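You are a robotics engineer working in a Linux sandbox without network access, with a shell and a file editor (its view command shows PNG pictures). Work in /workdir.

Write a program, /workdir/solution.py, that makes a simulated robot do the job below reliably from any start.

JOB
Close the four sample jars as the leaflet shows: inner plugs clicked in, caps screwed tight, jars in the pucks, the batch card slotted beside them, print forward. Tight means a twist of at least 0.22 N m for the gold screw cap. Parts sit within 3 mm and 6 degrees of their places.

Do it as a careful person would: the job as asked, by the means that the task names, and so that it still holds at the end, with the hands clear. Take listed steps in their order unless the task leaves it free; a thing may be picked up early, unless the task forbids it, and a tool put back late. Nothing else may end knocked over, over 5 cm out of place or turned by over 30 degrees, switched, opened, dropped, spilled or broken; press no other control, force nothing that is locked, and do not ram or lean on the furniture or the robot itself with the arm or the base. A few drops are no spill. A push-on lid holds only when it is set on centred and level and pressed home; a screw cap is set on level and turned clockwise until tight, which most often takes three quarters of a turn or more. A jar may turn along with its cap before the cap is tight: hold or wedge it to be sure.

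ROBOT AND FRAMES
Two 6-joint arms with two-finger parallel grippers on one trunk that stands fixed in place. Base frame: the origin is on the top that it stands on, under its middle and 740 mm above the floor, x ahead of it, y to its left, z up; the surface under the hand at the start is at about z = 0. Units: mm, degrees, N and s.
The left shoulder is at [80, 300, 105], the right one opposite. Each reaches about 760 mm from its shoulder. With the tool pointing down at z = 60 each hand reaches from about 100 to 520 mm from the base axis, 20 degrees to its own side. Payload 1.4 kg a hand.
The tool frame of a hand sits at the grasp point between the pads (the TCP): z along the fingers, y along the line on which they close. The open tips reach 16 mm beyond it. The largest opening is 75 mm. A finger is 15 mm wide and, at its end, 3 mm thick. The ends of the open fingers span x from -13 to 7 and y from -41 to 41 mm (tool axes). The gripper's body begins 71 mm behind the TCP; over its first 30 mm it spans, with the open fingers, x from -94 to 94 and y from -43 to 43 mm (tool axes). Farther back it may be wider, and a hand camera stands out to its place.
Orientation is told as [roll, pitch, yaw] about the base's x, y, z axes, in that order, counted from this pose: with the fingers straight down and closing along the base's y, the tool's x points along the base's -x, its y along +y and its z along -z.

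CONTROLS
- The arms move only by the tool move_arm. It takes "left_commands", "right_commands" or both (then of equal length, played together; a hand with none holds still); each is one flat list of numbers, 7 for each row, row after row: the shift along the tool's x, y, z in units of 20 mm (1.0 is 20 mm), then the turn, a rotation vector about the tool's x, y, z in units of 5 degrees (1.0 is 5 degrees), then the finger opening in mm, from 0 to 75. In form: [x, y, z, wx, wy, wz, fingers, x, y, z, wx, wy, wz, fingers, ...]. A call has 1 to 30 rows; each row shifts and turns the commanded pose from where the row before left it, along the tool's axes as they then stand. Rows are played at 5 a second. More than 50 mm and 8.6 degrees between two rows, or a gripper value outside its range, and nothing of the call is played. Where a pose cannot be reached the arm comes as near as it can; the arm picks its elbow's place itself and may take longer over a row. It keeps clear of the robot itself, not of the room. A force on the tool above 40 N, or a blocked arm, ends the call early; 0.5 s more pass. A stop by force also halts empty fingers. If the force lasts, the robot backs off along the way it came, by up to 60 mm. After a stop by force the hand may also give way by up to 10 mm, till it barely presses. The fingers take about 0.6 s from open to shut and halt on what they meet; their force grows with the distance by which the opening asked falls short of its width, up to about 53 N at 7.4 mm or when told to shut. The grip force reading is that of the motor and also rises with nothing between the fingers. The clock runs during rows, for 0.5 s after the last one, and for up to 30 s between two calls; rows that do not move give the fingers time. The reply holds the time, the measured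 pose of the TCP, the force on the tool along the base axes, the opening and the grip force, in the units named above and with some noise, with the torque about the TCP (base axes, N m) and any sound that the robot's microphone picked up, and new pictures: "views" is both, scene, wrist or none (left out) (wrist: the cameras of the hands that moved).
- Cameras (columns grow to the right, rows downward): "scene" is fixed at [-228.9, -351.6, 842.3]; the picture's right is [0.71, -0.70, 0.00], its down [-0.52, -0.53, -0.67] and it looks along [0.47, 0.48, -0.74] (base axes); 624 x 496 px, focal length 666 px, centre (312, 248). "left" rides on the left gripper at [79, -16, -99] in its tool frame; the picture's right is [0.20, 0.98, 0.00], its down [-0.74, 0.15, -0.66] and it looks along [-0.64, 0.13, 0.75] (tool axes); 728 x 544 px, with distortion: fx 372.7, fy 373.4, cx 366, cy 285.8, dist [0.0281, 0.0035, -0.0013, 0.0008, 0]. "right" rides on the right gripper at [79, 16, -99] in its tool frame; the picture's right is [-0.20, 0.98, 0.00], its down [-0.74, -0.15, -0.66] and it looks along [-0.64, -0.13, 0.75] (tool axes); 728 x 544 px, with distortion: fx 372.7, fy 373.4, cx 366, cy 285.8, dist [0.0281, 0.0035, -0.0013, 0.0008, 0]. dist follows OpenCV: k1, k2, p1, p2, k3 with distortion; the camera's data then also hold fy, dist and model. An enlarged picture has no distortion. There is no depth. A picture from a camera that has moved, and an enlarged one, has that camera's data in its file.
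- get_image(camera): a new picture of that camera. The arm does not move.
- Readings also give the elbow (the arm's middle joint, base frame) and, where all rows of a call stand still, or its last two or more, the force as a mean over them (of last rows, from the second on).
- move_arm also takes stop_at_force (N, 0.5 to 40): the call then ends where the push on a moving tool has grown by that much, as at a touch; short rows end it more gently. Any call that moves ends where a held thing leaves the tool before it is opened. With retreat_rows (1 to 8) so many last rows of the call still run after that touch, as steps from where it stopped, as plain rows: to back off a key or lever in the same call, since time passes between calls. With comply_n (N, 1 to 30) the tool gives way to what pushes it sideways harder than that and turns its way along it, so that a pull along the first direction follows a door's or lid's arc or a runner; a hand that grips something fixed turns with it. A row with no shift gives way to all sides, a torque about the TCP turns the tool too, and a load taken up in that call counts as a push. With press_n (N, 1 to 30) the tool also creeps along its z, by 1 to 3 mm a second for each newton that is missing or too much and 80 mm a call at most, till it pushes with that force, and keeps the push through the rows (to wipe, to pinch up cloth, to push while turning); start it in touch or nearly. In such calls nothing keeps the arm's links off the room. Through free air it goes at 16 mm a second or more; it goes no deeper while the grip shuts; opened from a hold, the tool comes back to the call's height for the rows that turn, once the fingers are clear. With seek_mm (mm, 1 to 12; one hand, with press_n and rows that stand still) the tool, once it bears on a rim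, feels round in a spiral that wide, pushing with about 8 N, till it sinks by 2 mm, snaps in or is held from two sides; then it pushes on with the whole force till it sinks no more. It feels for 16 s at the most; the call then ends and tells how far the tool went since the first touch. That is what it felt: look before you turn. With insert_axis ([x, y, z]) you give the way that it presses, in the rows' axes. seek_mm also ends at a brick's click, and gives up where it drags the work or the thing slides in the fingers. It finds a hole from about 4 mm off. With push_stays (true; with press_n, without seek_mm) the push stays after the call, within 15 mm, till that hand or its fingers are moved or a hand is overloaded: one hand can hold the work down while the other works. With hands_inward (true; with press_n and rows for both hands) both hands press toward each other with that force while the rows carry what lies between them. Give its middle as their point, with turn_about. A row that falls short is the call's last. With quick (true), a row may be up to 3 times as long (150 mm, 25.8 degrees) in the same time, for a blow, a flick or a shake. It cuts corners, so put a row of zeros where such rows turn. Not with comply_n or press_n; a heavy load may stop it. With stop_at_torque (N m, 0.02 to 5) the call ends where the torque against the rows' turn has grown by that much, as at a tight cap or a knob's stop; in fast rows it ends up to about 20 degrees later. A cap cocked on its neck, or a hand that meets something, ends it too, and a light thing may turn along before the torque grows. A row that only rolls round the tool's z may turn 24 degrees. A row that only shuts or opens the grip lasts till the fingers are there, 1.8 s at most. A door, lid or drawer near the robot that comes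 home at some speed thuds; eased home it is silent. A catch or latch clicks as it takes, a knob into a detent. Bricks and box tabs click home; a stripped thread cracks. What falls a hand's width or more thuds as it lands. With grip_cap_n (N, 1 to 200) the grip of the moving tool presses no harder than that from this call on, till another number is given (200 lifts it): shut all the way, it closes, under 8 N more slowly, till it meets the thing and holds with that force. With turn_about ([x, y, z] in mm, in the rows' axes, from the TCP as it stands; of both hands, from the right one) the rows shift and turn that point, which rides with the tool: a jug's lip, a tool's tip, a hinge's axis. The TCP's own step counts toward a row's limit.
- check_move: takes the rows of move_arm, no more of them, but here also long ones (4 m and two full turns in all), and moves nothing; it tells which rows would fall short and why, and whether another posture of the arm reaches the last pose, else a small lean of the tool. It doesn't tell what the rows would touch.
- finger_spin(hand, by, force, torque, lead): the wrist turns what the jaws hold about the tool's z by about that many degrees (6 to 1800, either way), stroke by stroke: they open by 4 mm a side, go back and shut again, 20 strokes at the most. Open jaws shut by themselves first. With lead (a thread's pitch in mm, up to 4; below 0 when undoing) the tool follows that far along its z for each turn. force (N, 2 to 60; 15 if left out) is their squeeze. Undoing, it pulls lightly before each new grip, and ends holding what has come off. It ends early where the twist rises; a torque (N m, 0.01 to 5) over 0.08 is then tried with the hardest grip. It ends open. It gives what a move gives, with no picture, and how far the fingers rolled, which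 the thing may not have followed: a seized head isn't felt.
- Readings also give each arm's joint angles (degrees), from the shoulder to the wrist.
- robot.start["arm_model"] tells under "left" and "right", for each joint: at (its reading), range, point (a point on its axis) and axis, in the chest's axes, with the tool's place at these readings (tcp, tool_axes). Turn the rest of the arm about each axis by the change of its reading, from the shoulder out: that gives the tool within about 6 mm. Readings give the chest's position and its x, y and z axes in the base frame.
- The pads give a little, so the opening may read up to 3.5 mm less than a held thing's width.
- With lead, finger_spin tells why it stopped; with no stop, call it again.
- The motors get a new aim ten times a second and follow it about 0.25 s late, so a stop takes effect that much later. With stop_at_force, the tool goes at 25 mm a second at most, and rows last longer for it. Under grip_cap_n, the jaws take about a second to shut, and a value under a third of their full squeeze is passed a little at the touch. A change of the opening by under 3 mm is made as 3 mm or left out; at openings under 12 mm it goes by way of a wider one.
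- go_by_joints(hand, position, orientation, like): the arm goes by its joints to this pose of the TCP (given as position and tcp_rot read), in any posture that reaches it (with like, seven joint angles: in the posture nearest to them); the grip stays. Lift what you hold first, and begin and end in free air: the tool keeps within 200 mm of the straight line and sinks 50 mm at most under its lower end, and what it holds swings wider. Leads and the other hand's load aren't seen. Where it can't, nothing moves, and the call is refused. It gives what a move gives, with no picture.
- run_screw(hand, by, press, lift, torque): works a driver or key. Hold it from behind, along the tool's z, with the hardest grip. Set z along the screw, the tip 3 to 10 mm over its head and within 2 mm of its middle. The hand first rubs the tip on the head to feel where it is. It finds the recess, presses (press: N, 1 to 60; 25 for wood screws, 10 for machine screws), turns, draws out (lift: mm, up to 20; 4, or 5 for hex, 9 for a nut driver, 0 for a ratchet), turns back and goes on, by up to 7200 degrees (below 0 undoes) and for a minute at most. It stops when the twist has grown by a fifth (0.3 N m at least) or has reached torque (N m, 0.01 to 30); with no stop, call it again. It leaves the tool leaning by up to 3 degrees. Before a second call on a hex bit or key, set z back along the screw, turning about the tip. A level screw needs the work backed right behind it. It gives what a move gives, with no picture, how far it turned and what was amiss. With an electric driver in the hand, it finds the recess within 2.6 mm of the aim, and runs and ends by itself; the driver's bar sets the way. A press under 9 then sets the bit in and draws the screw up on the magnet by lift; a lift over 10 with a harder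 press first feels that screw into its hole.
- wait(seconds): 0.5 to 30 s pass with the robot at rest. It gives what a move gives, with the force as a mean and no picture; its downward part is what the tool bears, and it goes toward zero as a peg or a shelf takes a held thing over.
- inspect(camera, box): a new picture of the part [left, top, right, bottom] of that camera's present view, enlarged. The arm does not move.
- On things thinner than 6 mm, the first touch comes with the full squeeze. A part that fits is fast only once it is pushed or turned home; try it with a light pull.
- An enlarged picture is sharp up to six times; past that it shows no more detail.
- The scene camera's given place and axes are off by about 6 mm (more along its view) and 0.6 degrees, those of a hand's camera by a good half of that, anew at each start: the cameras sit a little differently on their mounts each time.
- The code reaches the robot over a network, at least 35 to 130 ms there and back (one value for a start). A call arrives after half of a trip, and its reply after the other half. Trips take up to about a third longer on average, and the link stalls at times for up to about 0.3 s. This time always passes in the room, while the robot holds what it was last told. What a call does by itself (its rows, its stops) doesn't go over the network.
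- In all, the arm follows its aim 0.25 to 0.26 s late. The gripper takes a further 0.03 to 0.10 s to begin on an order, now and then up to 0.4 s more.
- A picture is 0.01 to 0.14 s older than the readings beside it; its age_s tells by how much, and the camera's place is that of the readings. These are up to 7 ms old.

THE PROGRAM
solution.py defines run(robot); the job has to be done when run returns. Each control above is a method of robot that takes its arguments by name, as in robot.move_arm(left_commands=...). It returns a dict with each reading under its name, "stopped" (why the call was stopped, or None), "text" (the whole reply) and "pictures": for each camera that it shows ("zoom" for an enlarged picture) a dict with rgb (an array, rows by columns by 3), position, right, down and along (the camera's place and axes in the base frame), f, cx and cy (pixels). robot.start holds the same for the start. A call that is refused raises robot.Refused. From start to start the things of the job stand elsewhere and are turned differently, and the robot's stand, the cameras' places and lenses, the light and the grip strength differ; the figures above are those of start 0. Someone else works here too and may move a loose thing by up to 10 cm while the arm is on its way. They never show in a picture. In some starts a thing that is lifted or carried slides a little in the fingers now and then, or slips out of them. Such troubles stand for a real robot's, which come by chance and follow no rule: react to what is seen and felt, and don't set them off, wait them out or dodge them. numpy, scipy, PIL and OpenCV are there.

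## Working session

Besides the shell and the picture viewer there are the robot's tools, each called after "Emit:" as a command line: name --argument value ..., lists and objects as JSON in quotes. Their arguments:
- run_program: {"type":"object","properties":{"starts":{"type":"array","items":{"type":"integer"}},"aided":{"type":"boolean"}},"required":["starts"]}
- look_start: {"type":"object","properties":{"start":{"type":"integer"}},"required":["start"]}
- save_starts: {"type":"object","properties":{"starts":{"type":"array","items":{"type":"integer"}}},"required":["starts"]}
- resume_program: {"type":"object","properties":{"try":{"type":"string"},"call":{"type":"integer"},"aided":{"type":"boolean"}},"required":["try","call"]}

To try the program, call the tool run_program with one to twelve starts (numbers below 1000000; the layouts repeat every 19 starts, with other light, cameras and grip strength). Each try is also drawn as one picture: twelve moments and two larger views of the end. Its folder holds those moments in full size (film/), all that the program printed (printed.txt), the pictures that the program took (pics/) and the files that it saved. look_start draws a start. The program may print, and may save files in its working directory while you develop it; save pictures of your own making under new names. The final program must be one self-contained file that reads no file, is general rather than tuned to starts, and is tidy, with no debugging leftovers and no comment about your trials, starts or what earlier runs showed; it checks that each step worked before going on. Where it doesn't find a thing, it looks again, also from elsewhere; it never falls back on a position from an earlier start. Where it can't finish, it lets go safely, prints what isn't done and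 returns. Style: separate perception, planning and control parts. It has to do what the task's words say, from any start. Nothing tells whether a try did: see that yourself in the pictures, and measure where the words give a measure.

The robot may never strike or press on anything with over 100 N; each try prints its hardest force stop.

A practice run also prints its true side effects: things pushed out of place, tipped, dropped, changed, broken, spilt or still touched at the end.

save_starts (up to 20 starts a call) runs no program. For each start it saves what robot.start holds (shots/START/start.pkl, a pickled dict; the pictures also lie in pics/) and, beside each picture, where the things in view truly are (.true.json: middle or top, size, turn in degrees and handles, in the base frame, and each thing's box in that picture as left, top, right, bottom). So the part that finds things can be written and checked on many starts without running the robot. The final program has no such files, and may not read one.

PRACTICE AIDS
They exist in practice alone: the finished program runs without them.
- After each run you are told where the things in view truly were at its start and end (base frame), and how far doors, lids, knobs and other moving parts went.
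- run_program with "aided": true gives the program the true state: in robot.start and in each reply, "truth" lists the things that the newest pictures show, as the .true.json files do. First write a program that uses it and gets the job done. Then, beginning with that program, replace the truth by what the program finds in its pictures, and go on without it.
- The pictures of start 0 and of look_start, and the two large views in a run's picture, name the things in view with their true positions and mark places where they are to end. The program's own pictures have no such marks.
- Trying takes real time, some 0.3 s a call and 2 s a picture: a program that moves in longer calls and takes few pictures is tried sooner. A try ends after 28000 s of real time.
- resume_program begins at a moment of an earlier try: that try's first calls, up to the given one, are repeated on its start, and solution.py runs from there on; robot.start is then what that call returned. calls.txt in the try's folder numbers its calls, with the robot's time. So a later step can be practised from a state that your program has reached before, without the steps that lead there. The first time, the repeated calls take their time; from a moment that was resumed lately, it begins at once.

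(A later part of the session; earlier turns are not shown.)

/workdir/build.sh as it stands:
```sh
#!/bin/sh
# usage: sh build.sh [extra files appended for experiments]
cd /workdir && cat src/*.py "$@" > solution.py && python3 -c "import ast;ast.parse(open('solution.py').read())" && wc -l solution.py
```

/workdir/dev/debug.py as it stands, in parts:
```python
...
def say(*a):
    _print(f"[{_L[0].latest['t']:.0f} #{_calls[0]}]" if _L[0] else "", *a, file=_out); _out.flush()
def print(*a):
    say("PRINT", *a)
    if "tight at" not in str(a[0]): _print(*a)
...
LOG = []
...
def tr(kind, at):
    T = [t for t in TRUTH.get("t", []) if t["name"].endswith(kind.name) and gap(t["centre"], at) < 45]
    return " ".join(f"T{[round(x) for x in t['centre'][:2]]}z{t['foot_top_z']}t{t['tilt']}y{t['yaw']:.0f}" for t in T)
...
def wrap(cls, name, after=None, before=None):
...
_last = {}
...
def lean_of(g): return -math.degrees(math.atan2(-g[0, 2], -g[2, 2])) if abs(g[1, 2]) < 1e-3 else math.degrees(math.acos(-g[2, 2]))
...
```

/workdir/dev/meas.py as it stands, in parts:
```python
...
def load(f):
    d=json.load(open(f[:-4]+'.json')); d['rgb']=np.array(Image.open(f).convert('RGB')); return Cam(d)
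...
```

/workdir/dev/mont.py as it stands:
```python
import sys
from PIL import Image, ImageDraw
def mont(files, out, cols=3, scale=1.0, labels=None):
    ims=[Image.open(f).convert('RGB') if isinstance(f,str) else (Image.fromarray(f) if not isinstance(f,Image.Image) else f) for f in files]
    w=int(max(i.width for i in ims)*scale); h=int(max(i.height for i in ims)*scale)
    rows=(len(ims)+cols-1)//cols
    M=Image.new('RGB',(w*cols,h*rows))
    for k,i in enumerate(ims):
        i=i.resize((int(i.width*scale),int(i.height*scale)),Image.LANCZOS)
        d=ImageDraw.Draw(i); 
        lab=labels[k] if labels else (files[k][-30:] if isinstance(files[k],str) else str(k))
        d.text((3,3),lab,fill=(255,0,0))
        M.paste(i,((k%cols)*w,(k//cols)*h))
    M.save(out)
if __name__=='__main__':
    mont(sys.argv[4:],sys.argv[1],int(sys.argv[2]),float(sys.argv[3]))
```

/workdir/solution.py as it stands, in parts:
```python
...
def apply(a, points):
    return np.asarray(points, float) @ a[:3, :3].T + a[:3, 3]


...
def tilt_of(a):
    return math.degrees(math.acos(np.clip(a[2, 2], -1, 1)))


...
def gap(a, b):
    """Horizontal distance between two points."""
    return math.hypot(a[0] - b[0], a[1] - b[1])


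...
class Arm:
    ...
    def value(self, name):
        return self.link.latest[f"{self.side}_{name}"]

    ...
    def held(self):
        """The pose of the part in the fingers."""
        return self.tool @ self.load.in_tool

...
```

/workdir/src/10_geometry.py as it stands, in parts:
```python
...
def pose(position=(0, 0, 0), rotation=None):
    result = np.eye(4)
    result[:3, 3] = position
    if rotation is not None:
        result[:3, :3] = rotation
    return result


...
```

```bash
cd /workdir && cat dev/debug.py dev/plan_test.py dev/racks.py dev/lib.py dev/rv.py dev/mk.py; sed -n 1,30p dev/t_card.py
```

```text
# ---- dev only: tracing by wrapping
import pickle, time as _time, functools, traceback
np.set_printoptions(precision=1, suppress=True, linewidth=200)
_out = open("dev.txt", "w"); _L = [None]; _calls = [0]; _t0 = _time.time(); TRUTH = {}
_print = print
def say(*a):
    _print(f"[{_L[0].latest['t']:.0f} #{_calls[0]}]" if _L[0] else "", *a, file=_out); _out.flush()
def print(*a):
    say("PRINT", *a)
    if "tight at" not in str(a[0]): _print(*a)
def extra(L):
    keep = [l for l in L["text"].splitlines() if not l.startswith(("t:", "left_", "right_", "chest", "truth", "left joints allow", "right joints allow", "stops so far", "picture"))]
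    return " / ".join(keep)[:300]
LOG = []
_call = Link.call
def _logged(self, control, **a):
    _L[0] = self; r = _call(self, control, **a); _calls[0] += 1
    if r.get("truth"): TRUTH["t"] = r["truth"]
    if control == "move_arm" and extra(r): say("   *", extra(r))
    LOG.append((control, a, {k: v for k, v in r.items() if k not in ("pictures", "truth")})); return r
Link.call = _logged
def tr(kind, at):
    T = [t for t in TRUTH.get("t", []) if t["name"].endswith(kind.name) and gap(t["centre"], at) < 45]
    return " ".join(f"T{[round(x) for x in t['centre'][:2]]}z{t['foot_top_z']}t{t['tilt']}y{t['yaw']:.0f}" for t in T)
_n = [0]; VIEWS = []
def wrap(cls, name, after=None, before=None):
    get = (lambda n: globals()[n]) if cls is None else (lambda n: getattr(cls, n))
    f = get(name)
    @functools.wraps(f)
    def g(*a, **k):
        if before: before(*a, **k)
        r = f(*a, **k)
        if after: after(r, *a, **k)
        return r
    if cls is None: globals()[name] = g
    else: setattr(cls, name, g)
_last = {}
def _fit(r, view, outline_for, *a, **k):
    _last["fit"] = r; _last["outline"] = outline_for
wrap(HandView, "measure", _fit); wrap(HandView, "measure_held", _fit)
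def overlay(view, tag):
    fit = _last["fit"]; im = cv2.resize(view.rgb, None, fx=1.5, fy=1.5, interpolation=cv2.INTER_CUBIC)
    o = _last["outline"](inverse(fit.in_camera)[:3, 3]); pix = view.pixels(apply(fit.in_camera, o.points))
    for u, v in (pix[view.shows(pix)] + .5) * 1.5 - .5:
        cv2.circle(im, (int(u * 16), int(v * 16)), 10, (255, 0, 0), -1, cv2.LINE_AA, 4)
    cv2.imwrite(f"o{_calls[0]:04d}_{tag}.jpg", im[..., ::-1])
def sup(): return f"{_last['fit'].support:.2f}/{_last['fit'].count}"
def _look(view, arm):
    _last["view"] = view
    VIEWS.append((_calls[0], arm.side, view.reading, arm.tool_in_camera, arm.width, arm.calibration.state.copy(), arm.calibration.covariance.copy(), None if arm.load is None else (arm.load.kind.name, arm.load.in_tool)))
wrap(Arm, "look", _look)
def things(scene): return " ".join(f"{t.kind.name}({t.position[0]:.0f},{t.position[1]:.0f},{t.position[2]:.0f})" for t in sorted(scene.things, key=lambda t: t.kind.name))
wrap(Scene, "acquire", lambda r, s, v: say("acquire", r, None if s.rack is None else s.rack[:2, 3], v.calibration.state[:6]))
wrap(Scene, "locate", lambda r, *a, **k: _last.update(rack=("R" if r else "r") + sup()))
wrap(Scene, "take_in", lambda r, s, v: say(" take_in", _last.get("rack"), [s.unaccounted(k) for k in KINDS]))
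wrap(Hands, "survey", lambda r, h, *a: (say("things", things(h.scene)) if _last.get("things") != things(h.scene) and _last.get("n") != len(VIEWS) else None, _last.update(things=things(h.scene), n=len(VIEWS))), before=lambda h, *a: _last.update(n=len(VIEWS)))
wrap(Hands, "look_around", lambda r, h, *a: say("things", things(h.scene)))
wrap(Scene, "confirm", lambda r, s, v, t: (say("  confirm", t.kind.name, r, sup(), _last["rack"], t.position, "moved", t.position - _last["was"], tr(t.kind, t.position)), overlay(v, "confirm") if not r or t.kind is CARD else 0), before=lambda s, v, t: _last.update(was=t.position.copy()))
wrap(Scene, "measure_seated", lambda r, s, v, k, i: (say("  seated", k.name, sup(), _last["rack"], None if r is None else twist_between(s.seat(k, i), r), tr(k, s.seat(k, i)[:3, 3])), overlay(v, "seated_" + k.name)))
def _held(r, view, outline, in_tool, slack):
    _last["held"] = f"{sup()} {twist_between(in_tool, view.in_tool(r))}"
    if r.support < 0.7 or slack[0] < 1: overlay(view, "held")
wrap(HandView, "measure_held", _held)
wrap(Hands, "watch_load", lambda r, h, arm: say("  held", _last["held"], _last["rack"], "w", arm.width))
def lean_of(g): return -math.degrees(math.atan2(-g[0, 2], -g[2, 2])) if abs(g[1, 2]) < 1e-3 else math.degrees(math.acos(-g[2, 2]))
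def _plan(r, *a):
    say("PLAN", None if r is None else f"{r.arm.side} {r.thing.kind.name} {r.thing.position} -> {r.place[:3, 3]} merit {r.merit:.1f} lean {lean_of(r.stance.grip):.0f} grip {r.stance.grip[:3, 3]} heading {wrapped(bearing(-r.stance.tool()[:3, 0]) - bearing(r.thing.position - r.arm.foot)):.0f}", f"cpu {_time.time() - _last['t']:.1f}")
for _name in ("plan_transfer", "plan_card_transfer"): wrap(None, _name, _plan, before=lambda *a: _last.update(t=_time.time()))
wrap(Hands, "grip", lambda r, h, arm, *a: say("  grip w", arm.width, arm.value("finger_force")))
wrap(Hands, "set_down_round", lambda r, h, arm, *a, **k: say("  down", twist_between(r.part, arm.tool @ arm.load.in_tool), arm.value("force")))
wrap(Job, "insert_card", lambda r, j, arm, slot: say("  down", twist_between(slot, arm.tool @ arm.load.in_tool), arm.value("force")))
wrap(Job, "turn_cap", lambda r, j, arm, st, stroke, force, *a: say(f"  turn {stroke:.0f} F{np.linalg.norm(force):.0f} twist {r:.2f}"))
wrap(Link, "heard", lambda r, l, *a: say("  snap at", l.latest["left_force"], l.latest["right_force"]) if r else 0)
wrap(Job, "attempt", before=lambda j, what, *a: say("==", what, f"real {_time.time() - _t0:.0f}"))
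_run = run
def run(robot):
    try: _run(robot)
    except Exception: say(traceback.format_exc()); raise
    finally:
        say("END real", round(_time.time() - _t0)); pickle.dump((dict(robot.start, pictures=None), LOG, VIEWS), open("log.pkl", "wb"))
# offline: plan the whole job on the true layouts
from lib import *
class L:
    def __init__(s,st): s.latest=st
Arm.could_follow=lambda s,t: True
racks=pickle.load(open('racks.pkl','rb')) if glob.glob('racks.pkl') else None
def lean_of(g): return -math.degrees(math.atan2(-g[0,2],-g[2,2]))
def layout(n):
    st=pickle.load(open(f'../shots/{n}/start.pkl','rb')); T={}
    for f in glob.glob(f'../shots/{n}/**/*.true.json',recursive=True):
        for t in json.load(open(f))['things']: T[(t['name'],tuple(t['centre'][:2]))]=t
    sc=Scene(); sc.rack=racks[n]
    for t in T.values():
        for k in KINDS:
            if t['name'].endswith(k.name): sc.things.append(Thing(k,pose([*t['centre'][:2],k.stands_at],turn([0,0,t['yaw']+90 if k is CARD else 0])),1))
    return st,sc
if __name__=='__main__':
  for n in map(int,sys.argv[1:] or range(19)):
    st,sc=layout(n); arms=[Arm(L(st),h) for h in('left','right')]; out=[]; t0=time.time()
    miss=[sc.unaccounted(k) for k in KINDS]
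    for k in KINDS:
        for i in range(k.count):
            seat=sc.seat(k,i)
            for _ in range(3):
                if not sc.of_kind(k): out.append('?'); break
                tr=(plan_card_transfer if k is CARD else plan_transfer)(arms,sc,k,seat)
                if tr is None: out.append(f'{k.name}:NONE'); break
                out.append(f"{k.name[0] if k is not CARD else 'CARD'}{tr.arm.side[0].upper()}{lean_of(tr.stance.grip) if k is not CARD else math.degrees(math.acos(-tr.stance.grip[2,2])):.0f}/{tr.merit:.0f}"+('' if tr.place is seat else '>'))
                sc.take_away(tr.thing)
                if tr.place is seat: break
                sc.things.append(Thing(k,tr.place,1))
            sc.seated.append((k,i))
            if k is CAP:
                arm=min(arms,key=lambda a:gap(seat[:3,3],a.foot))
                ok=next(((s,l) for s,l in itertools.product((104.,80.,56.),(30,24)) if best_stance(arm,sc,seat,grip_in_part(k,l),k.grip_opening,finger_hover(k),s)),None)
                if ok!=(104.,30): out.append(f'[{ok}]')
    print(n,miss,' '.join(out),f'{time.time()-t0:.0f}s',flush=True)
from meas import *
from mont import mont
ims=[];out={}
for s in range(19):
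    c=load(f'shots/{s}/pics/000_scene.png')
    xs=np.arange(300,600,2.);ys=np.arange(-350,650,2.); X,Y=np.meshgrid(xs,ys,indexing='ij')
    uv=c.proj(np.stack([X,Y,0*X+41],-1)).astype(np.float32); g=cv2.remap(c.gray,uv[...,0],uv[...,1],cv2.INTER_CUBIC)
    gx=cv2.Sobel(g,cv2.CV_32F,0,1)/8; gy=cv2.Sobel(g,cv2.CV_32F,1,0)/8; m=np.hypot(gx,gy)+3; gx/=m; gy/=m
    a,b=np.meshgrid(np.arange(-22,23)*2.,np.arange(-22,23)*2.,indexing='ij'); r=np.hypot(a,b)+1e-6
    k=(-np.exp(-.5*((r-37)/1.5)**2)+np.exp(-.5*((r-28)/1.5)**2)); k/=np.abs(k).sum()
    S=cv2.filter2D(gx,-1,k*a/r)+cv2.filter2D(gy,-1,k*b/r)
    best=(-9,)
    for yaw in np.arange(-20,20.1,1):
        u=np.array([-np.sin(np.radians(yaw)),np.cos(np.radians(yaw))])*42
        T=sum(cv2.warpAffine(S,np.float32([[1,0,-j*u[1]],[0,1,-j*u[0]]]),S.shape[::-1]) for j in (-1.5,-.5,.5,1.5))
        i=np.unravel_index(T.argmax(),T.shape)
        if T[i]>best[0]: best=(T[i],xs[i[0]],ys[i[1]],yaw,u*2)
    P=np.array([np.array(best[1:3])+j*best[4] for j in (1.5,.5,-.5,-1.5,-2.5)])
    print(s,np.round(best[:4],2),'L',np.round(np.linalg.norm(P-[60,300],axis=1)),'R',np.round(np.linalg.norm(P-[60,-300],axis=1)))
    ims.append(draw(c,[circ([*p,41],36) for p in P[:4]]))
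mont(ims,'v/a.png',5,0.55)
import glob,pickle,json,sys,time
sys.path.insert(0,'/workdir/dev')
for _f in sorted(glob.glob('/workdir/src/*.py')): exec(compile(open(_f).read(),_f,'exec'))
from mont import mont
from PIL import Image
def loadpic(f):
    d=json.load(open(f[:-4]+'.json')); d['rgb']=np.array(Image.open(f).convert('RGB')); return d
def rd(L,h): return pose(L[h+'_position'],Rotation.from_euler('xyz',L[h+'_tcp_rot'],degrees=True).as_matrix()@FINGERS_DOWN)
def dots(view,pix,k=1,im=None,col=(255,0,0),gain=1):
    if im is None: im=cv2.resize(np.clip(view.rgb*float(gain),0,255).astype(np.uint8),None,fx=k,fy=k,interpolation=cv2.INTER_CUBIC)
    for u,v in (np.reshape(pix,(-1,2))+.5)*k-.5:
        if abs(u)<5e3 and abs(v)<5e3: cv2.circle(im,(int(u*16),int(v*16)),12,col,-1,cv2.LINE_AA,4)
    return im
def rays(view,uv):
    K=np.array([[view.focal[0],0,view.centre[0]],[0,view.focal[1],view.centre[1]],[0,0,1]])
    n=cv2.undistortPoints(np.array(uv,float).reshape(-1,1,2),K,view.distortion)[:,0]
    return np.c_[n,np.ones(len(n))]
np.set_printoptions(precision=2,suppress=True,linewidth=170)
# replay helper: rebuild the views of a run
from lib import *
class Run:
    def __init__(s,run):
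        s.dir=glob.glob(f'/workdir/runs/{run}*')[0]+'/'
        s.start,s.LOG,s.VIEWS=pickle.load(open(s.dir+'log.pkl','rb'))[:3]
        s.pics=[p for p in sorted(glob.glob(s.dir+'pics/*.png'),key=lambda p:int(p.split('/')[-1].split('_')[0])) if not p.split('/')[-1].startswith('000')]
        s.kin={h:Kinematics(s.start,h) for h in('left','right')}
    def view(s,call):
        k=[v[0] for v in s.VIEWS].index(call); c,side,reading,tic,width,state,cov,load=s.VIEWS[k][:8]
        cal=Calibration(s.kin[side]); cal.state=state.copy(); cal.covariance=cov.copy(); cal.angles=s.kin[side].solve(reading)[0]
        v=HandView(loadpic(s.pics[k]),cal,reading,tic,width); v.load=load; v.side=side
        return v
from rv import *
import base64
R=Run('017'); v=[v for v in R.VIEWS if v[0]==548][0]
rack=pose([423.6,288.,0],turn([0,0,bearing(np.array([426.6-420.7,414-162.1]))-90]))
S=dict(start={k:x for k,x in R.start.items() if k!='truth'},view=v,rack=rack,latest=R.LOG[546][2])
open('/tmp/x.py','w').write(open(sys.argv[1]).read().replace('@STATE@',base64.b64encode(pickle.dumps(S)).decode()))
from lib import *
racks=[(406,146),(424,342),(436,52),(406,54),(412,56),(422,300),(420,350),(422,312),(400,140),(422,294),(421,141),(400,60),(438,146),(432,158),(424,288),(412,42),(412,46),(412,148),(412,128)]
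for s in range(19):
    st=pickle.load(open(f'/workdir/shots/{s}/start.pkl','rb'))
    T=json.load(open(f'/workdir/shots/{s}/pics/000_scene.true.json')); T=T if isinstance(T,list) else T['things']
    c=[t for t in T if t['name']=='batch card'][0]
    card=pose([*c['centre'][:2],12],turn([0,0,c['yaw']+90])); slot=pose([racks[s][0],racks[s][1]-212,8])
    out=[]
    for side in ('left','right'):
        K=Kinematics(st,side)
        for head in (90,-90):
            ms=[]
            for lean in range(-30,61,10):
                g=pose([0,0,60],hand_rotation(head,lean))
                ms.append(min(K.solve(raised(p,h)@g)[1] for p in (card,slot) for h in (0,35)))
            if max(ms)>0: out.append(f"{side[0]}{head:+d} "+' '.join(f"{max(m,-9):2.0f}" for m in ms))
    print(s,' | '.join(out))
```

```bash
cd /workdir/dev && cat > mkracks.py <<'E'
from lib import *
racks=[(406,146),(424,342),(436,52),(406,54),(412,56),(422,300),(420,350),(422,312),(400,140),(422,294),(421,141),(400,60),(438,146),(432,158),(424,288),(412,42),(412,46),(412,148),(412,128)]
pickle.dump({i:pose([x,y,0]) for i,(x,y) in enumerate(racks)},open('racks.pkl','wb'))
E
python3 mkracks.py && python3 -c "
import json
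T=json.load(open('/workdir/shots/0/pics/000_scene.true.json')); print(type(T)); print(T if isinstance(T,list) else list(T.keys()))
for t in (T if isinstance(T,list) else T['things']): print(t)
" | head -40; (timeout 500 python3 plan_test.py 0 1 2 3 4 5 6 7 8 9 > /tmp/p1.txt 2>&1 & timeout 500 python3 plan_test.py 10 11 12 13 14 15 16 17 18 > /tmp/p2.txt 2>&1; wait; cat /tmp/p1.txt /tmp/p2.txt)
```

```text
<class 'dict'>
['time_s', 'things']
{'name': 'sample jar', 'centre': [252.0, 96.0, 21.0], 'size': [54.0, 54.0, 41.0], 'yaw': 75.0, 'tilt': 0, 'foot_top_z': [0.0, 41.0], 'box': [307, 271, 340, 310]}
{'name': 'sample jar', 'centre': [336.0, 122.0, 21.0], 'size': [54.0, 54.0, 41.0], 'yaw': -65.0, 'tilt': 0, 'foot_top_z': [0.0, 41.0], 'box': [331, 235, 363, 272]}
{'name': 'sample jar', 'centre': [164.0, 10.0, 21.0], 'size': [54.0, 54.0, 41.0], 'yaw': 106.0, 'tilt': 0, 'foot_top_z': [0.0, 41.0], 'box': [307, 334, 343, 377]}
{'name': 'sample jar', 'centre': [281.0, -8.0, 21.0], 'size': [54.0, 54.0, 41.0], 'yaw': -142.0, 'tilt': 0, 'foot_top_z': [0.0, 41.0], 'box': [367, 297, 403, 337]}
{'name': 'batch card', 'centre': [479.0, -231.0, 47.0], 'size': [60.0, 2.0, 70.0], 'yaw': -121.0, 'tilt': 0, 'foot_top_z': [12.0, 82.0]}
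{'name': 'white inner plug', 'centre': [252.0, 378.0, 24.0], 'size': [44.0, 44.0, 7.0], 'yaw': -96.0, 'tilt': 0, 'foot_top_z': [20.0, 27.0], 'box': [197, 193, 222, 211]}
{'name': 'gold screw cap', 'centre': [120.0, -80.0, 11.0], 'size': [56.0, 56.0, 21.0], 'yaw': 8.0, 'tilt': 0, 'foot_top_z': [0.0, 21.0], 'box': [329, 395, 370, 438]}
{'name': 'white inner plug', 'centre': [244.0, 312.0, 24.0], 'size': [44.0, 44.0, 7.0], 'yaw': -96.0, 'tilt': 0, 'foot_top_z': [20.0, 27.0], 'box': [218, 213, 244, 232]}
{'name': 'gold screw cap', 'centre': [196.0, -183.0, 11.0], 'size': [56.0, 56.0, 21.0], 'yaw': -4.0, 'tilt': 0, 'foot_top_z': [0.0, 21.0], 'box': [421, 406, 464, 450]}
{'name': 'white inner plug', 'centre': [317.0, 370.0, 24.0], 'size': [44.0, 44.0, 7.0], 'yaw': -96.0, 'tilt': 0, 'foot_top_z': [20.0, 27.0], 'box': [228, 178, 252, 195]}
{'name': 'gold screw cap', 'centre': [353.0, -156.0, 11.0], 'size': [56.0, 56.0, 21.0], 'yaw': -110.0, 'tilt': 0, 'foot_top_z': [0.0, 21.0], 'box': [471, 328, 511, 367]}
{'name': 'white inner plug', 'centre': [310.0, 305.0, 24.0], 'size': [44.0, 44.0, 7.0], 'yaw': -96.0, 'tilt': 0, 'foot_top_z': [20.0, 27.0], 'box': [249, 197, 274, 215]}
{'name': 'gold screw cap', 'centre': [384.0, -259.0, 11.0], 'size': [56.0, 56.0, 21.0], 'yaw': 74.0, 'tilt': 0, 'foot_top_z': [0.0, 21.0]}
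{'name': 'card stand', 'centre': [479.0, -231.0, 14.0], 'size': [84.0, 44.0, 28.0], 'yaw': -121.0, 'tilt': 0, 'foot_top_z': [0.0, 28.0]}
{'name': 'plug board', 'centre': [281.0, 341.0, 10.0], 'size': [132.0, 132.0, 20.0], 'yaw': -96.0, 'tilt': 0, 'foot_top_z': [0.0, 20.0], 'box': [186, 177, 287, 251]}
{'name': 'leaflet', 'centre': [628.0, 124.0, 133.0], 'size': [420.0, 193.0, 265.0], 'yaw': -95.0, 'tilt': 0, 'foot_top_z': [0.0, 265.0], 'box': [338, 0, 606, 265]}
0 [0, 0, 0, 0] jL12/13 jL12/13 jL33/11 jL12/14 pL12/9 pL19/8 pL12/7 pL12/7 cL12/14 cL12/12 cR26/13 cR12/12 CARDR10/10 25s
1 [0, 0, 0, 0] jL12/13 jL12/12 jL12/12 jL12/13 pL12/7 pL12/7 pL12/7 pL12/7 cL12/14 cL12/14 cL12/14 cL12/14 CARDR40/8 16s
2 [0, 0, 0, 0] jL12/13 jL12/13 jL12/14 jR12/13 pL19/9 pL12/7 pR19/10 pL26/6 cL12/14 cR33/12 cR19/13 cR12/13 CARDR10/10 24s
3 [0, 0, 1, 0] jL12/13 jL12/13 jL12/14 jR12/13 pL19/9 pL12/8 pL12/7 pL19/7 cL12/14 cR26/13 cR12/13 ? CARDR10/10 19s
4 [0, 0, 0, 0] jL12/13 jL12/13 jR12/12 jR12/13 pL12/8 pL12/7 pL12/7 pL26/6 cL12/14 cR26/13 cR12/12 cR12/13 CARDR10/10 20s
5 [0, 0, 0, 0] jL12/12 jL12/12 jL12/13 jL12/13 pL12/9 pL19/8 pL12/7 pL12/7 cL12/14 cL12/14 cL12/14 cL12/14 CARDR30/9 18s
6 [0, 0, 0, 0] jL12/13 jL26/11 jL12/12 jL12/13 pL12/8 pL19/8 pL12/7 pL12/7 cL12/14 cL12/14 cL12/14 cL12/14 CARDL20/10 13s
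7 [0, 0, 0, 0] jL12/13 jL12/12 jL12/13 jL12/13 pL12/8 pL12/7 pL12/7 pL12/7 cL12/14 cL12/14 cL12/14 cL12/14 CARDL30/8 14s
8 [0, 0, 0, 0] jL12/13 jL12/13 jL12/13 jR12/13 pL12/9 pL19/8 pL12/7 pL12/7 cL12/14 cL12/14 cR26/13 cR12/14 CARDR10/10 24s
9 [0, 0, 0, 0] jL12/13 jL12/12 jL12/13 jL12/13 pL12/8 pL19/8 pL12/7 pL12/7 cL12/14 cL12/14 cL12/14 cL12/14 CARDL20/10 14s
10 [0, 0, 0, 0] jL12/13 jL12/13 jL12/13 jL12/13 pL12/9 pL19/7 pL12/7 pL12/7 cL12/14 cL12/14 cR26/11 cR19/13 CARDR10/10 28s
11 [0, 0, 0, 0] jL12/13 jL33/11 jR12/13 jR12/13 pL19/9 pL12/9 pL12/7 pL19/7 cL12/12 cR26/13 cR12/14 cR12/14 CARDR10/10 17s
12 [0, 0, 0, 0] jL12/13 jL12/13 jL12/13 jL12/14 pL19/8 pL12/7 pL12/7 pL12/7 cL12/14 cL12/14 cR33/12 cR19/13 CARDR0/9 20s
13 [0, 0, 0, 0] jL12/13 jL12/13 jL12/13 jL12/14 pL12/9 pL12/7 pL12/7 pL12/7 cL12/14 cL12/14 cL12/14 cR19/13 CARDR10/10 20s
14 [0, 0, 0, 0] jL12/13 jL12/12 jL12/13 jL12/13 pL12/9 pL12/7 pL12/7 pL12/7 cL12/14 cL12/14 cL12/14 cL12/14 CARDR30/9 14s
15 [2, 0, 0, 0] jL12/13 jL12/13 ? ? pL12/8 pL19/9 pL12/7 pL26/6 cL12/14 cR26/13 cR12/14 cR12/13 CARDR10/10 20s
16 [0, 0, 1, 0] jL12/13 jL12/13 jR12/13 jR12/13 pL19/10 pR26/9 pL12/7 pL26/6 cL19/13 cR26/13 cR12/14 ? CARDR10/10 30s
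17 [0, 0, 0, 0] jL12/13 jL12/13 jL12/13 jL12/14 pL12/9 pL12/7 pL12/7 pL12/7 cL12/14 cL12/14 cL12/14 cR19/13 CARDR10/10 22s
18 [0, 0, 1, 0] jL12/13 jL12/13 jL12/13 jR12/13 pL12/8 pL12/9 pL12/7 pL12/7 cL12/14 cR40/12 cR26/13 ? CARDR20/10 21s
```

```bash
cd /workdir && python3 - <<'E'
import re
s=open('dev/debug.py').read()
s=s.replace('wrap(Hands, "look_around"','wrap(Hands, "look_for"')
s=s.replace('wrap(Hands, "grip", lambda r, h, arm, *a: say("  grip w", arm.width, arm.value("finger_force")))','wrap(Hands, "shut_on", lambda r, h, arm, *a: say("  grip w", arm.width, arm.value("finger_force")))')
s=s.replace('wrap(Job, "insert_card"','wrap(Hands, "insert_card"')
s=s.replace('''wrap(Job, "turn_cap", lambda r, j, arm, st, stroke, force, *a: say(f"  turn {stroke:.0f} F{np.linalg.norm(force):.0f} twist {r:.2f}"))''',
'''wrap(Job, "turn_cap", lambda r, j, arm, st, stroke, force, *a: say(f"  turn {stroke:.0f} F{np.linalg.norm(force):.0f}"))
wrap(Job, "feel_twist", lambda r, j, arm, st, angles, force, *a: say(f"  feel F{np.linalg.norm(force):.0f} twist {r:.2f}"))
wrap(Job, "straighten_plug", before=lambda *a: say("  STRAIGHTEN"))
wrap(Job, "stand_over", lambda r, j, kind, *a, **k: say("  stand_over", kind.name, r[0].side, f"lean {lean_of(r[1].grip):.0f} stroke {r[2]} merit {r[1].merit:.1f}"))''')
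s=s.replace('''wrap(Job, "attempt", before=lambda j, what, *a: say("==", what, f"real {_time.time() - _t0:.0f}"))''',
'''SNAPS = {}
def snapshot(j):
    sc = j.scene
    return copy.deepcopy(dict(
        arms=[dict(state=a.calibration.state, covariance=a.calibration.covariance, angles=a.calibration.angles, aim=a.aim, opening=a.opening, parked=a.parked, tool_in_camera=a.tool_in_camera,
                   load=a.load and (a.load.kind.name, a.load.in_tool, a.load.origin)) for a in j.hands.arms],
        rack=sc.rack, things=[(t.kind.name, t.pose, t.quality) for t in sc.things], seated=[(k.name, i) for k, i in sc.seated], emptied=sc.emptied,
        latest={k: v for k, v in j.link.latest.items() if k not in ("pictures", "truth")}))
def _attempt(j, what, *a):
    say("==", what, f"real {_time.time() - _t0:.0f}"); SNAPS[_calls[0]] = (what, snapshot(j))
wrap(Job, "attempt", before=_attempt)
wrap(Hands, "recover", before=lambda h: say("  RECOVER"))''')
s=s.replace('''wrap(Hands, "watch_load", lambda r, h, arm: say("  held", _last["held"], _last["rack"], "w", arm.width))''',
'''wrap(Hands, "watch_load", lambda r, h, arm: say("  held", _last["held"], _last["rack"], "w", arm.width, "at", apply(arm.held, [0, 0, arm.load.kind.height / 2]), f"t{tilt_of(arm.held):.0f}", tr(arm.load.kind, arm.held[:3, 3], 20)))''')
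s=s.replace('def tr(kind, at):','def tr(kind, at, within=45):').replace('gap(t["centre"], at) < 45]','gap(t["centre"], at) < within]')
s=s.replace('''pickle.dump((dict(robot.start, pictures=None), LOG, VIEWS), open("log.pkl", "wb"))''','''pickle.dump((dict(robot.start, pictures=None), LOG, VIEWS, SNAPS), open("log.pkl", "wb"))''')
open('dev/debug.py','w').write(s)
E
sh build.sh dev/debug.py && python3 -c "
import importlib.util,os
os.chdir('/tmp')
sp=importlib.util.spec_from_file_location('s','/workdir/solution.py');m=importlib.util.module_from_spec(sp);sp.loader.exec_module(m);print('ok')"
```

```text
2026 solution.py
ok
```

Emit:
run_program --starts '[2,8]' --aided true

```text
start 2: the program ran to its end; ended at 1221 s after 1552 calls; force stops 0; side effects: none; picture: runs/024_start2/film.png
truly, at the start (base frame, mm): sample jar middle [216.0, 106.0, 21.0], turned -51.0 degrees; sample jar middle [311.0, 50.0, 21.0], turned 144.0 degrees; sample jar middle [167.0, -12.0, 21.0], turned 117.0 degrees; sample jar middle [277.0, -41.0, 21.0], turned 13.0 degrees; batch card middle [516.0, -274.0, 47.0], turned -67.0 degrees; white inner plug middle [197.0, 266.0, 24.0], turned -90.0 degrees; gold screw cap middle [132.0, -141.0, 11.0], turned 79.0 degrees; white inner plug middle [197.0, 200.0, 24.0], turned -90.0 degrees; gold screw cap middle [165.0, -323.0, 11.0], turned -157.0 degrees; white inner plug middle [263.0, 266.0, 24.0], turned -90.0 degrees; gold screw cap middle [315.0, -196.0, 11.0], turned -86.0 degrees; white inner plug middle [263.0, 200.0, 24.0], turned -90.0 degrees; gold screw cap middle [214.0, -207.0, 11.0], turned -88.0 degrees; card stand middle [516.0, -274.0, 14.0], turned -67.0 degrees; plug board middle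 [230.0, 233.0, 10.0], turned -90.0 degrees; leaflet middle [632.0, 48.0, 133.0], turned -81.0 degrees
truly, at the end (base frame, mm): sample jar middle [419.0, 167.0, 51.0], turned 133.0 degrees; sample jar middle [420.0, -86.0, 51.0], turned 149.0 degrees; sample jar middle [421.0, 82.0, 51.0], turned -20.0 degrees; sample jar middle [420.0, -2.0, 51.0], turned -131.0 degrees; batch card middle [420.0, -172.0, 47.0], turned -90.0 degrees; white inner plug middle [420.0, -86.0, 70.0], turned -137.0 degrees; gold screw cap middle [419.0, 167.0, 68.0], turned 88.0 degrees; gold screw cap middle [165.0, -323.0, 11.0], turned -157.0 degrees; white inner plug middle [420.0, -2.0, 70.0], turned 92.0 degrees; gold screw cap middle [421.0, 82.0, 68.0], turned -103.0 degrees; gold screw cap middle [420.0, -2.0, 68.0], turned -78.0 degrees; plug board middle [230.0, 233.0, 10.0], turned -90.0 degrees; card stand middle [516.0, -274.0, 14.0], turned -67.0 degrees
the plug of puck 2: the fingers met something on their way down
the cap of puck 3: the fingers met something on their way down
the cap of puck 4: the left arm could not reach a pose
the cap of puck 4: the left arm could not reach a pose
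the cap of puck 4: the left arm could not reach a pose
the cap of puck 4: the left arm could not reach a pose
the cap of puck 4: the left arm could not reach a pose
the cap of puck 4: the left arm could not reach a pose
Not done: the cap of puck 4 (the left arm could not reach a pose)

start 8: the program ran to its end; ended at 924 s after 1129 calls; force stops 0; side effects: none; picture: runs/024_start8/film.png
truly, at the start (base frame, mm): sample jar middle [121.0, 81.0, 21.0], turned -60.0 degrees; sample jar middle [240.0, 110.0, 21.0], turned -93.0 degrees; sample jar middle [112.0, -8.0, 21.0], turned -103.0 degrees; sample jar middle [226.0, -71.0, 21.0], turned 3.0 degrees; batch card middle [384.0, -273.0, 47.0], turned -69.0 degrees; white inner plug middle [200.0, 343.0, 24.0], turned -103.0 degrees; gold screw cap middle [75.0, -136.0, 11.0], turned -92.0 degrees; white inner plug middle [185.0, 279.0, 24.0], turned -103.0 degrees; gold screw cap middle [151.0, -327.0, 11.0], turned 88.0 degrees; white inner plug middle [264.0, 329.0, 24.0], turned -103.0 degrees; gold screw cap middle [228.0, -165.0, 11.0], turned -88.0 degrees; white inner plug middle [250.0, 264.0, 24.0], turned -103.0 degrees; gold screw cap middle [237.0, -312.0, 11.0], turned 169.0 degrees; card stand middle [384.0, -273.0, 14.0], turned -69.0 degrees; plug board middle [225.0, 304.0, 10.0], turned -103.0 degrees; leaflet middle [570.0, 114.0, 133.0], turned -82.0 degrees
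truly, at the end (base frame, mm): sample jar middle [370.0, 216.0, 51.0], turned 164.0 degrees; sample jar middle [370.0, 132.0, 51.0], turned -104.0 degrees; batch card middle [384.0, -273.0, 47.0], turned -69.0 degrees; white inner plug middle [370.0, 48.0, 70.0], turned -81.0 degrees; gold screw cap middle [75.0, -136.0, 11.0], turned -92.0 degrees; gold screw cap middle [151.0, -327.0, 11.0], turned 88.0 degrees; white inner plug middle [370.0, 132.0, 70.0], turned 142.0 degrees; gold screw cap middle [370.0, 216.0, 68.0], turned -62.0 degrees; gold screw cap middle [237.0, -312.0, 11.0], turned 169.0 degrees; card stand middle [384.0, -273.0, 14.0], turned -69.0 degrees
the jar of puck 3: a jar was no longer where it had been seen
the plug of puck 2: the left arm lost the plug
the cap of puck 2: the left arm could not reach a pose
the cap of puck 2: the left arm could not reach a pose
the cap of puck 2: the left arm could not reach a pose
the cap of puck 2: the fingers met something on their way down
the cap of puck 2: the left arm could not reach a pose
the cap of puck 2: the left arm could not reach a pose
the cap of puck 3: the left arm could not reach a pose
the cap of puck 3: the left arm could not reach a pose
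the cap of puck 3: the left arm could not reach a pose
the cap of puck 3: the left arm could not reach a pose
the cap of puck 3: the left arm could not reach a pose
the cap of puck 3: the left arm could not reach a pose
the cap of puck 4: the left arm could not reach a pose
the cap of puck 4: the left arm could not reach a pose
the cap of puck 4: the left arm could not reach a pose
the cap of puck 4: the left arm could not reach a pose
the cap of puck 4: the left arm could not reach a pose
the cap of puck 4: the left arm could not reach a pose
the batch card: the left arm could not reach a pose
the batch card: the left arm could not reach a pose
the batch card: the left arm could not reach a pose
the batch card: the left arm could not reach a pose
the batch card: the left arm could not reach a pose
the batch card: the left arm could not reach a pose
Not done: the cap of puck 2 (the left arm could not reach a pose)
Not done: the cap of puck 3 (the left arm could not reach a pose)
Not done: the cap of puck 4 (the left arm could not reach a pose)
Not done: the batch card (the left arm could not reach a pose)
```

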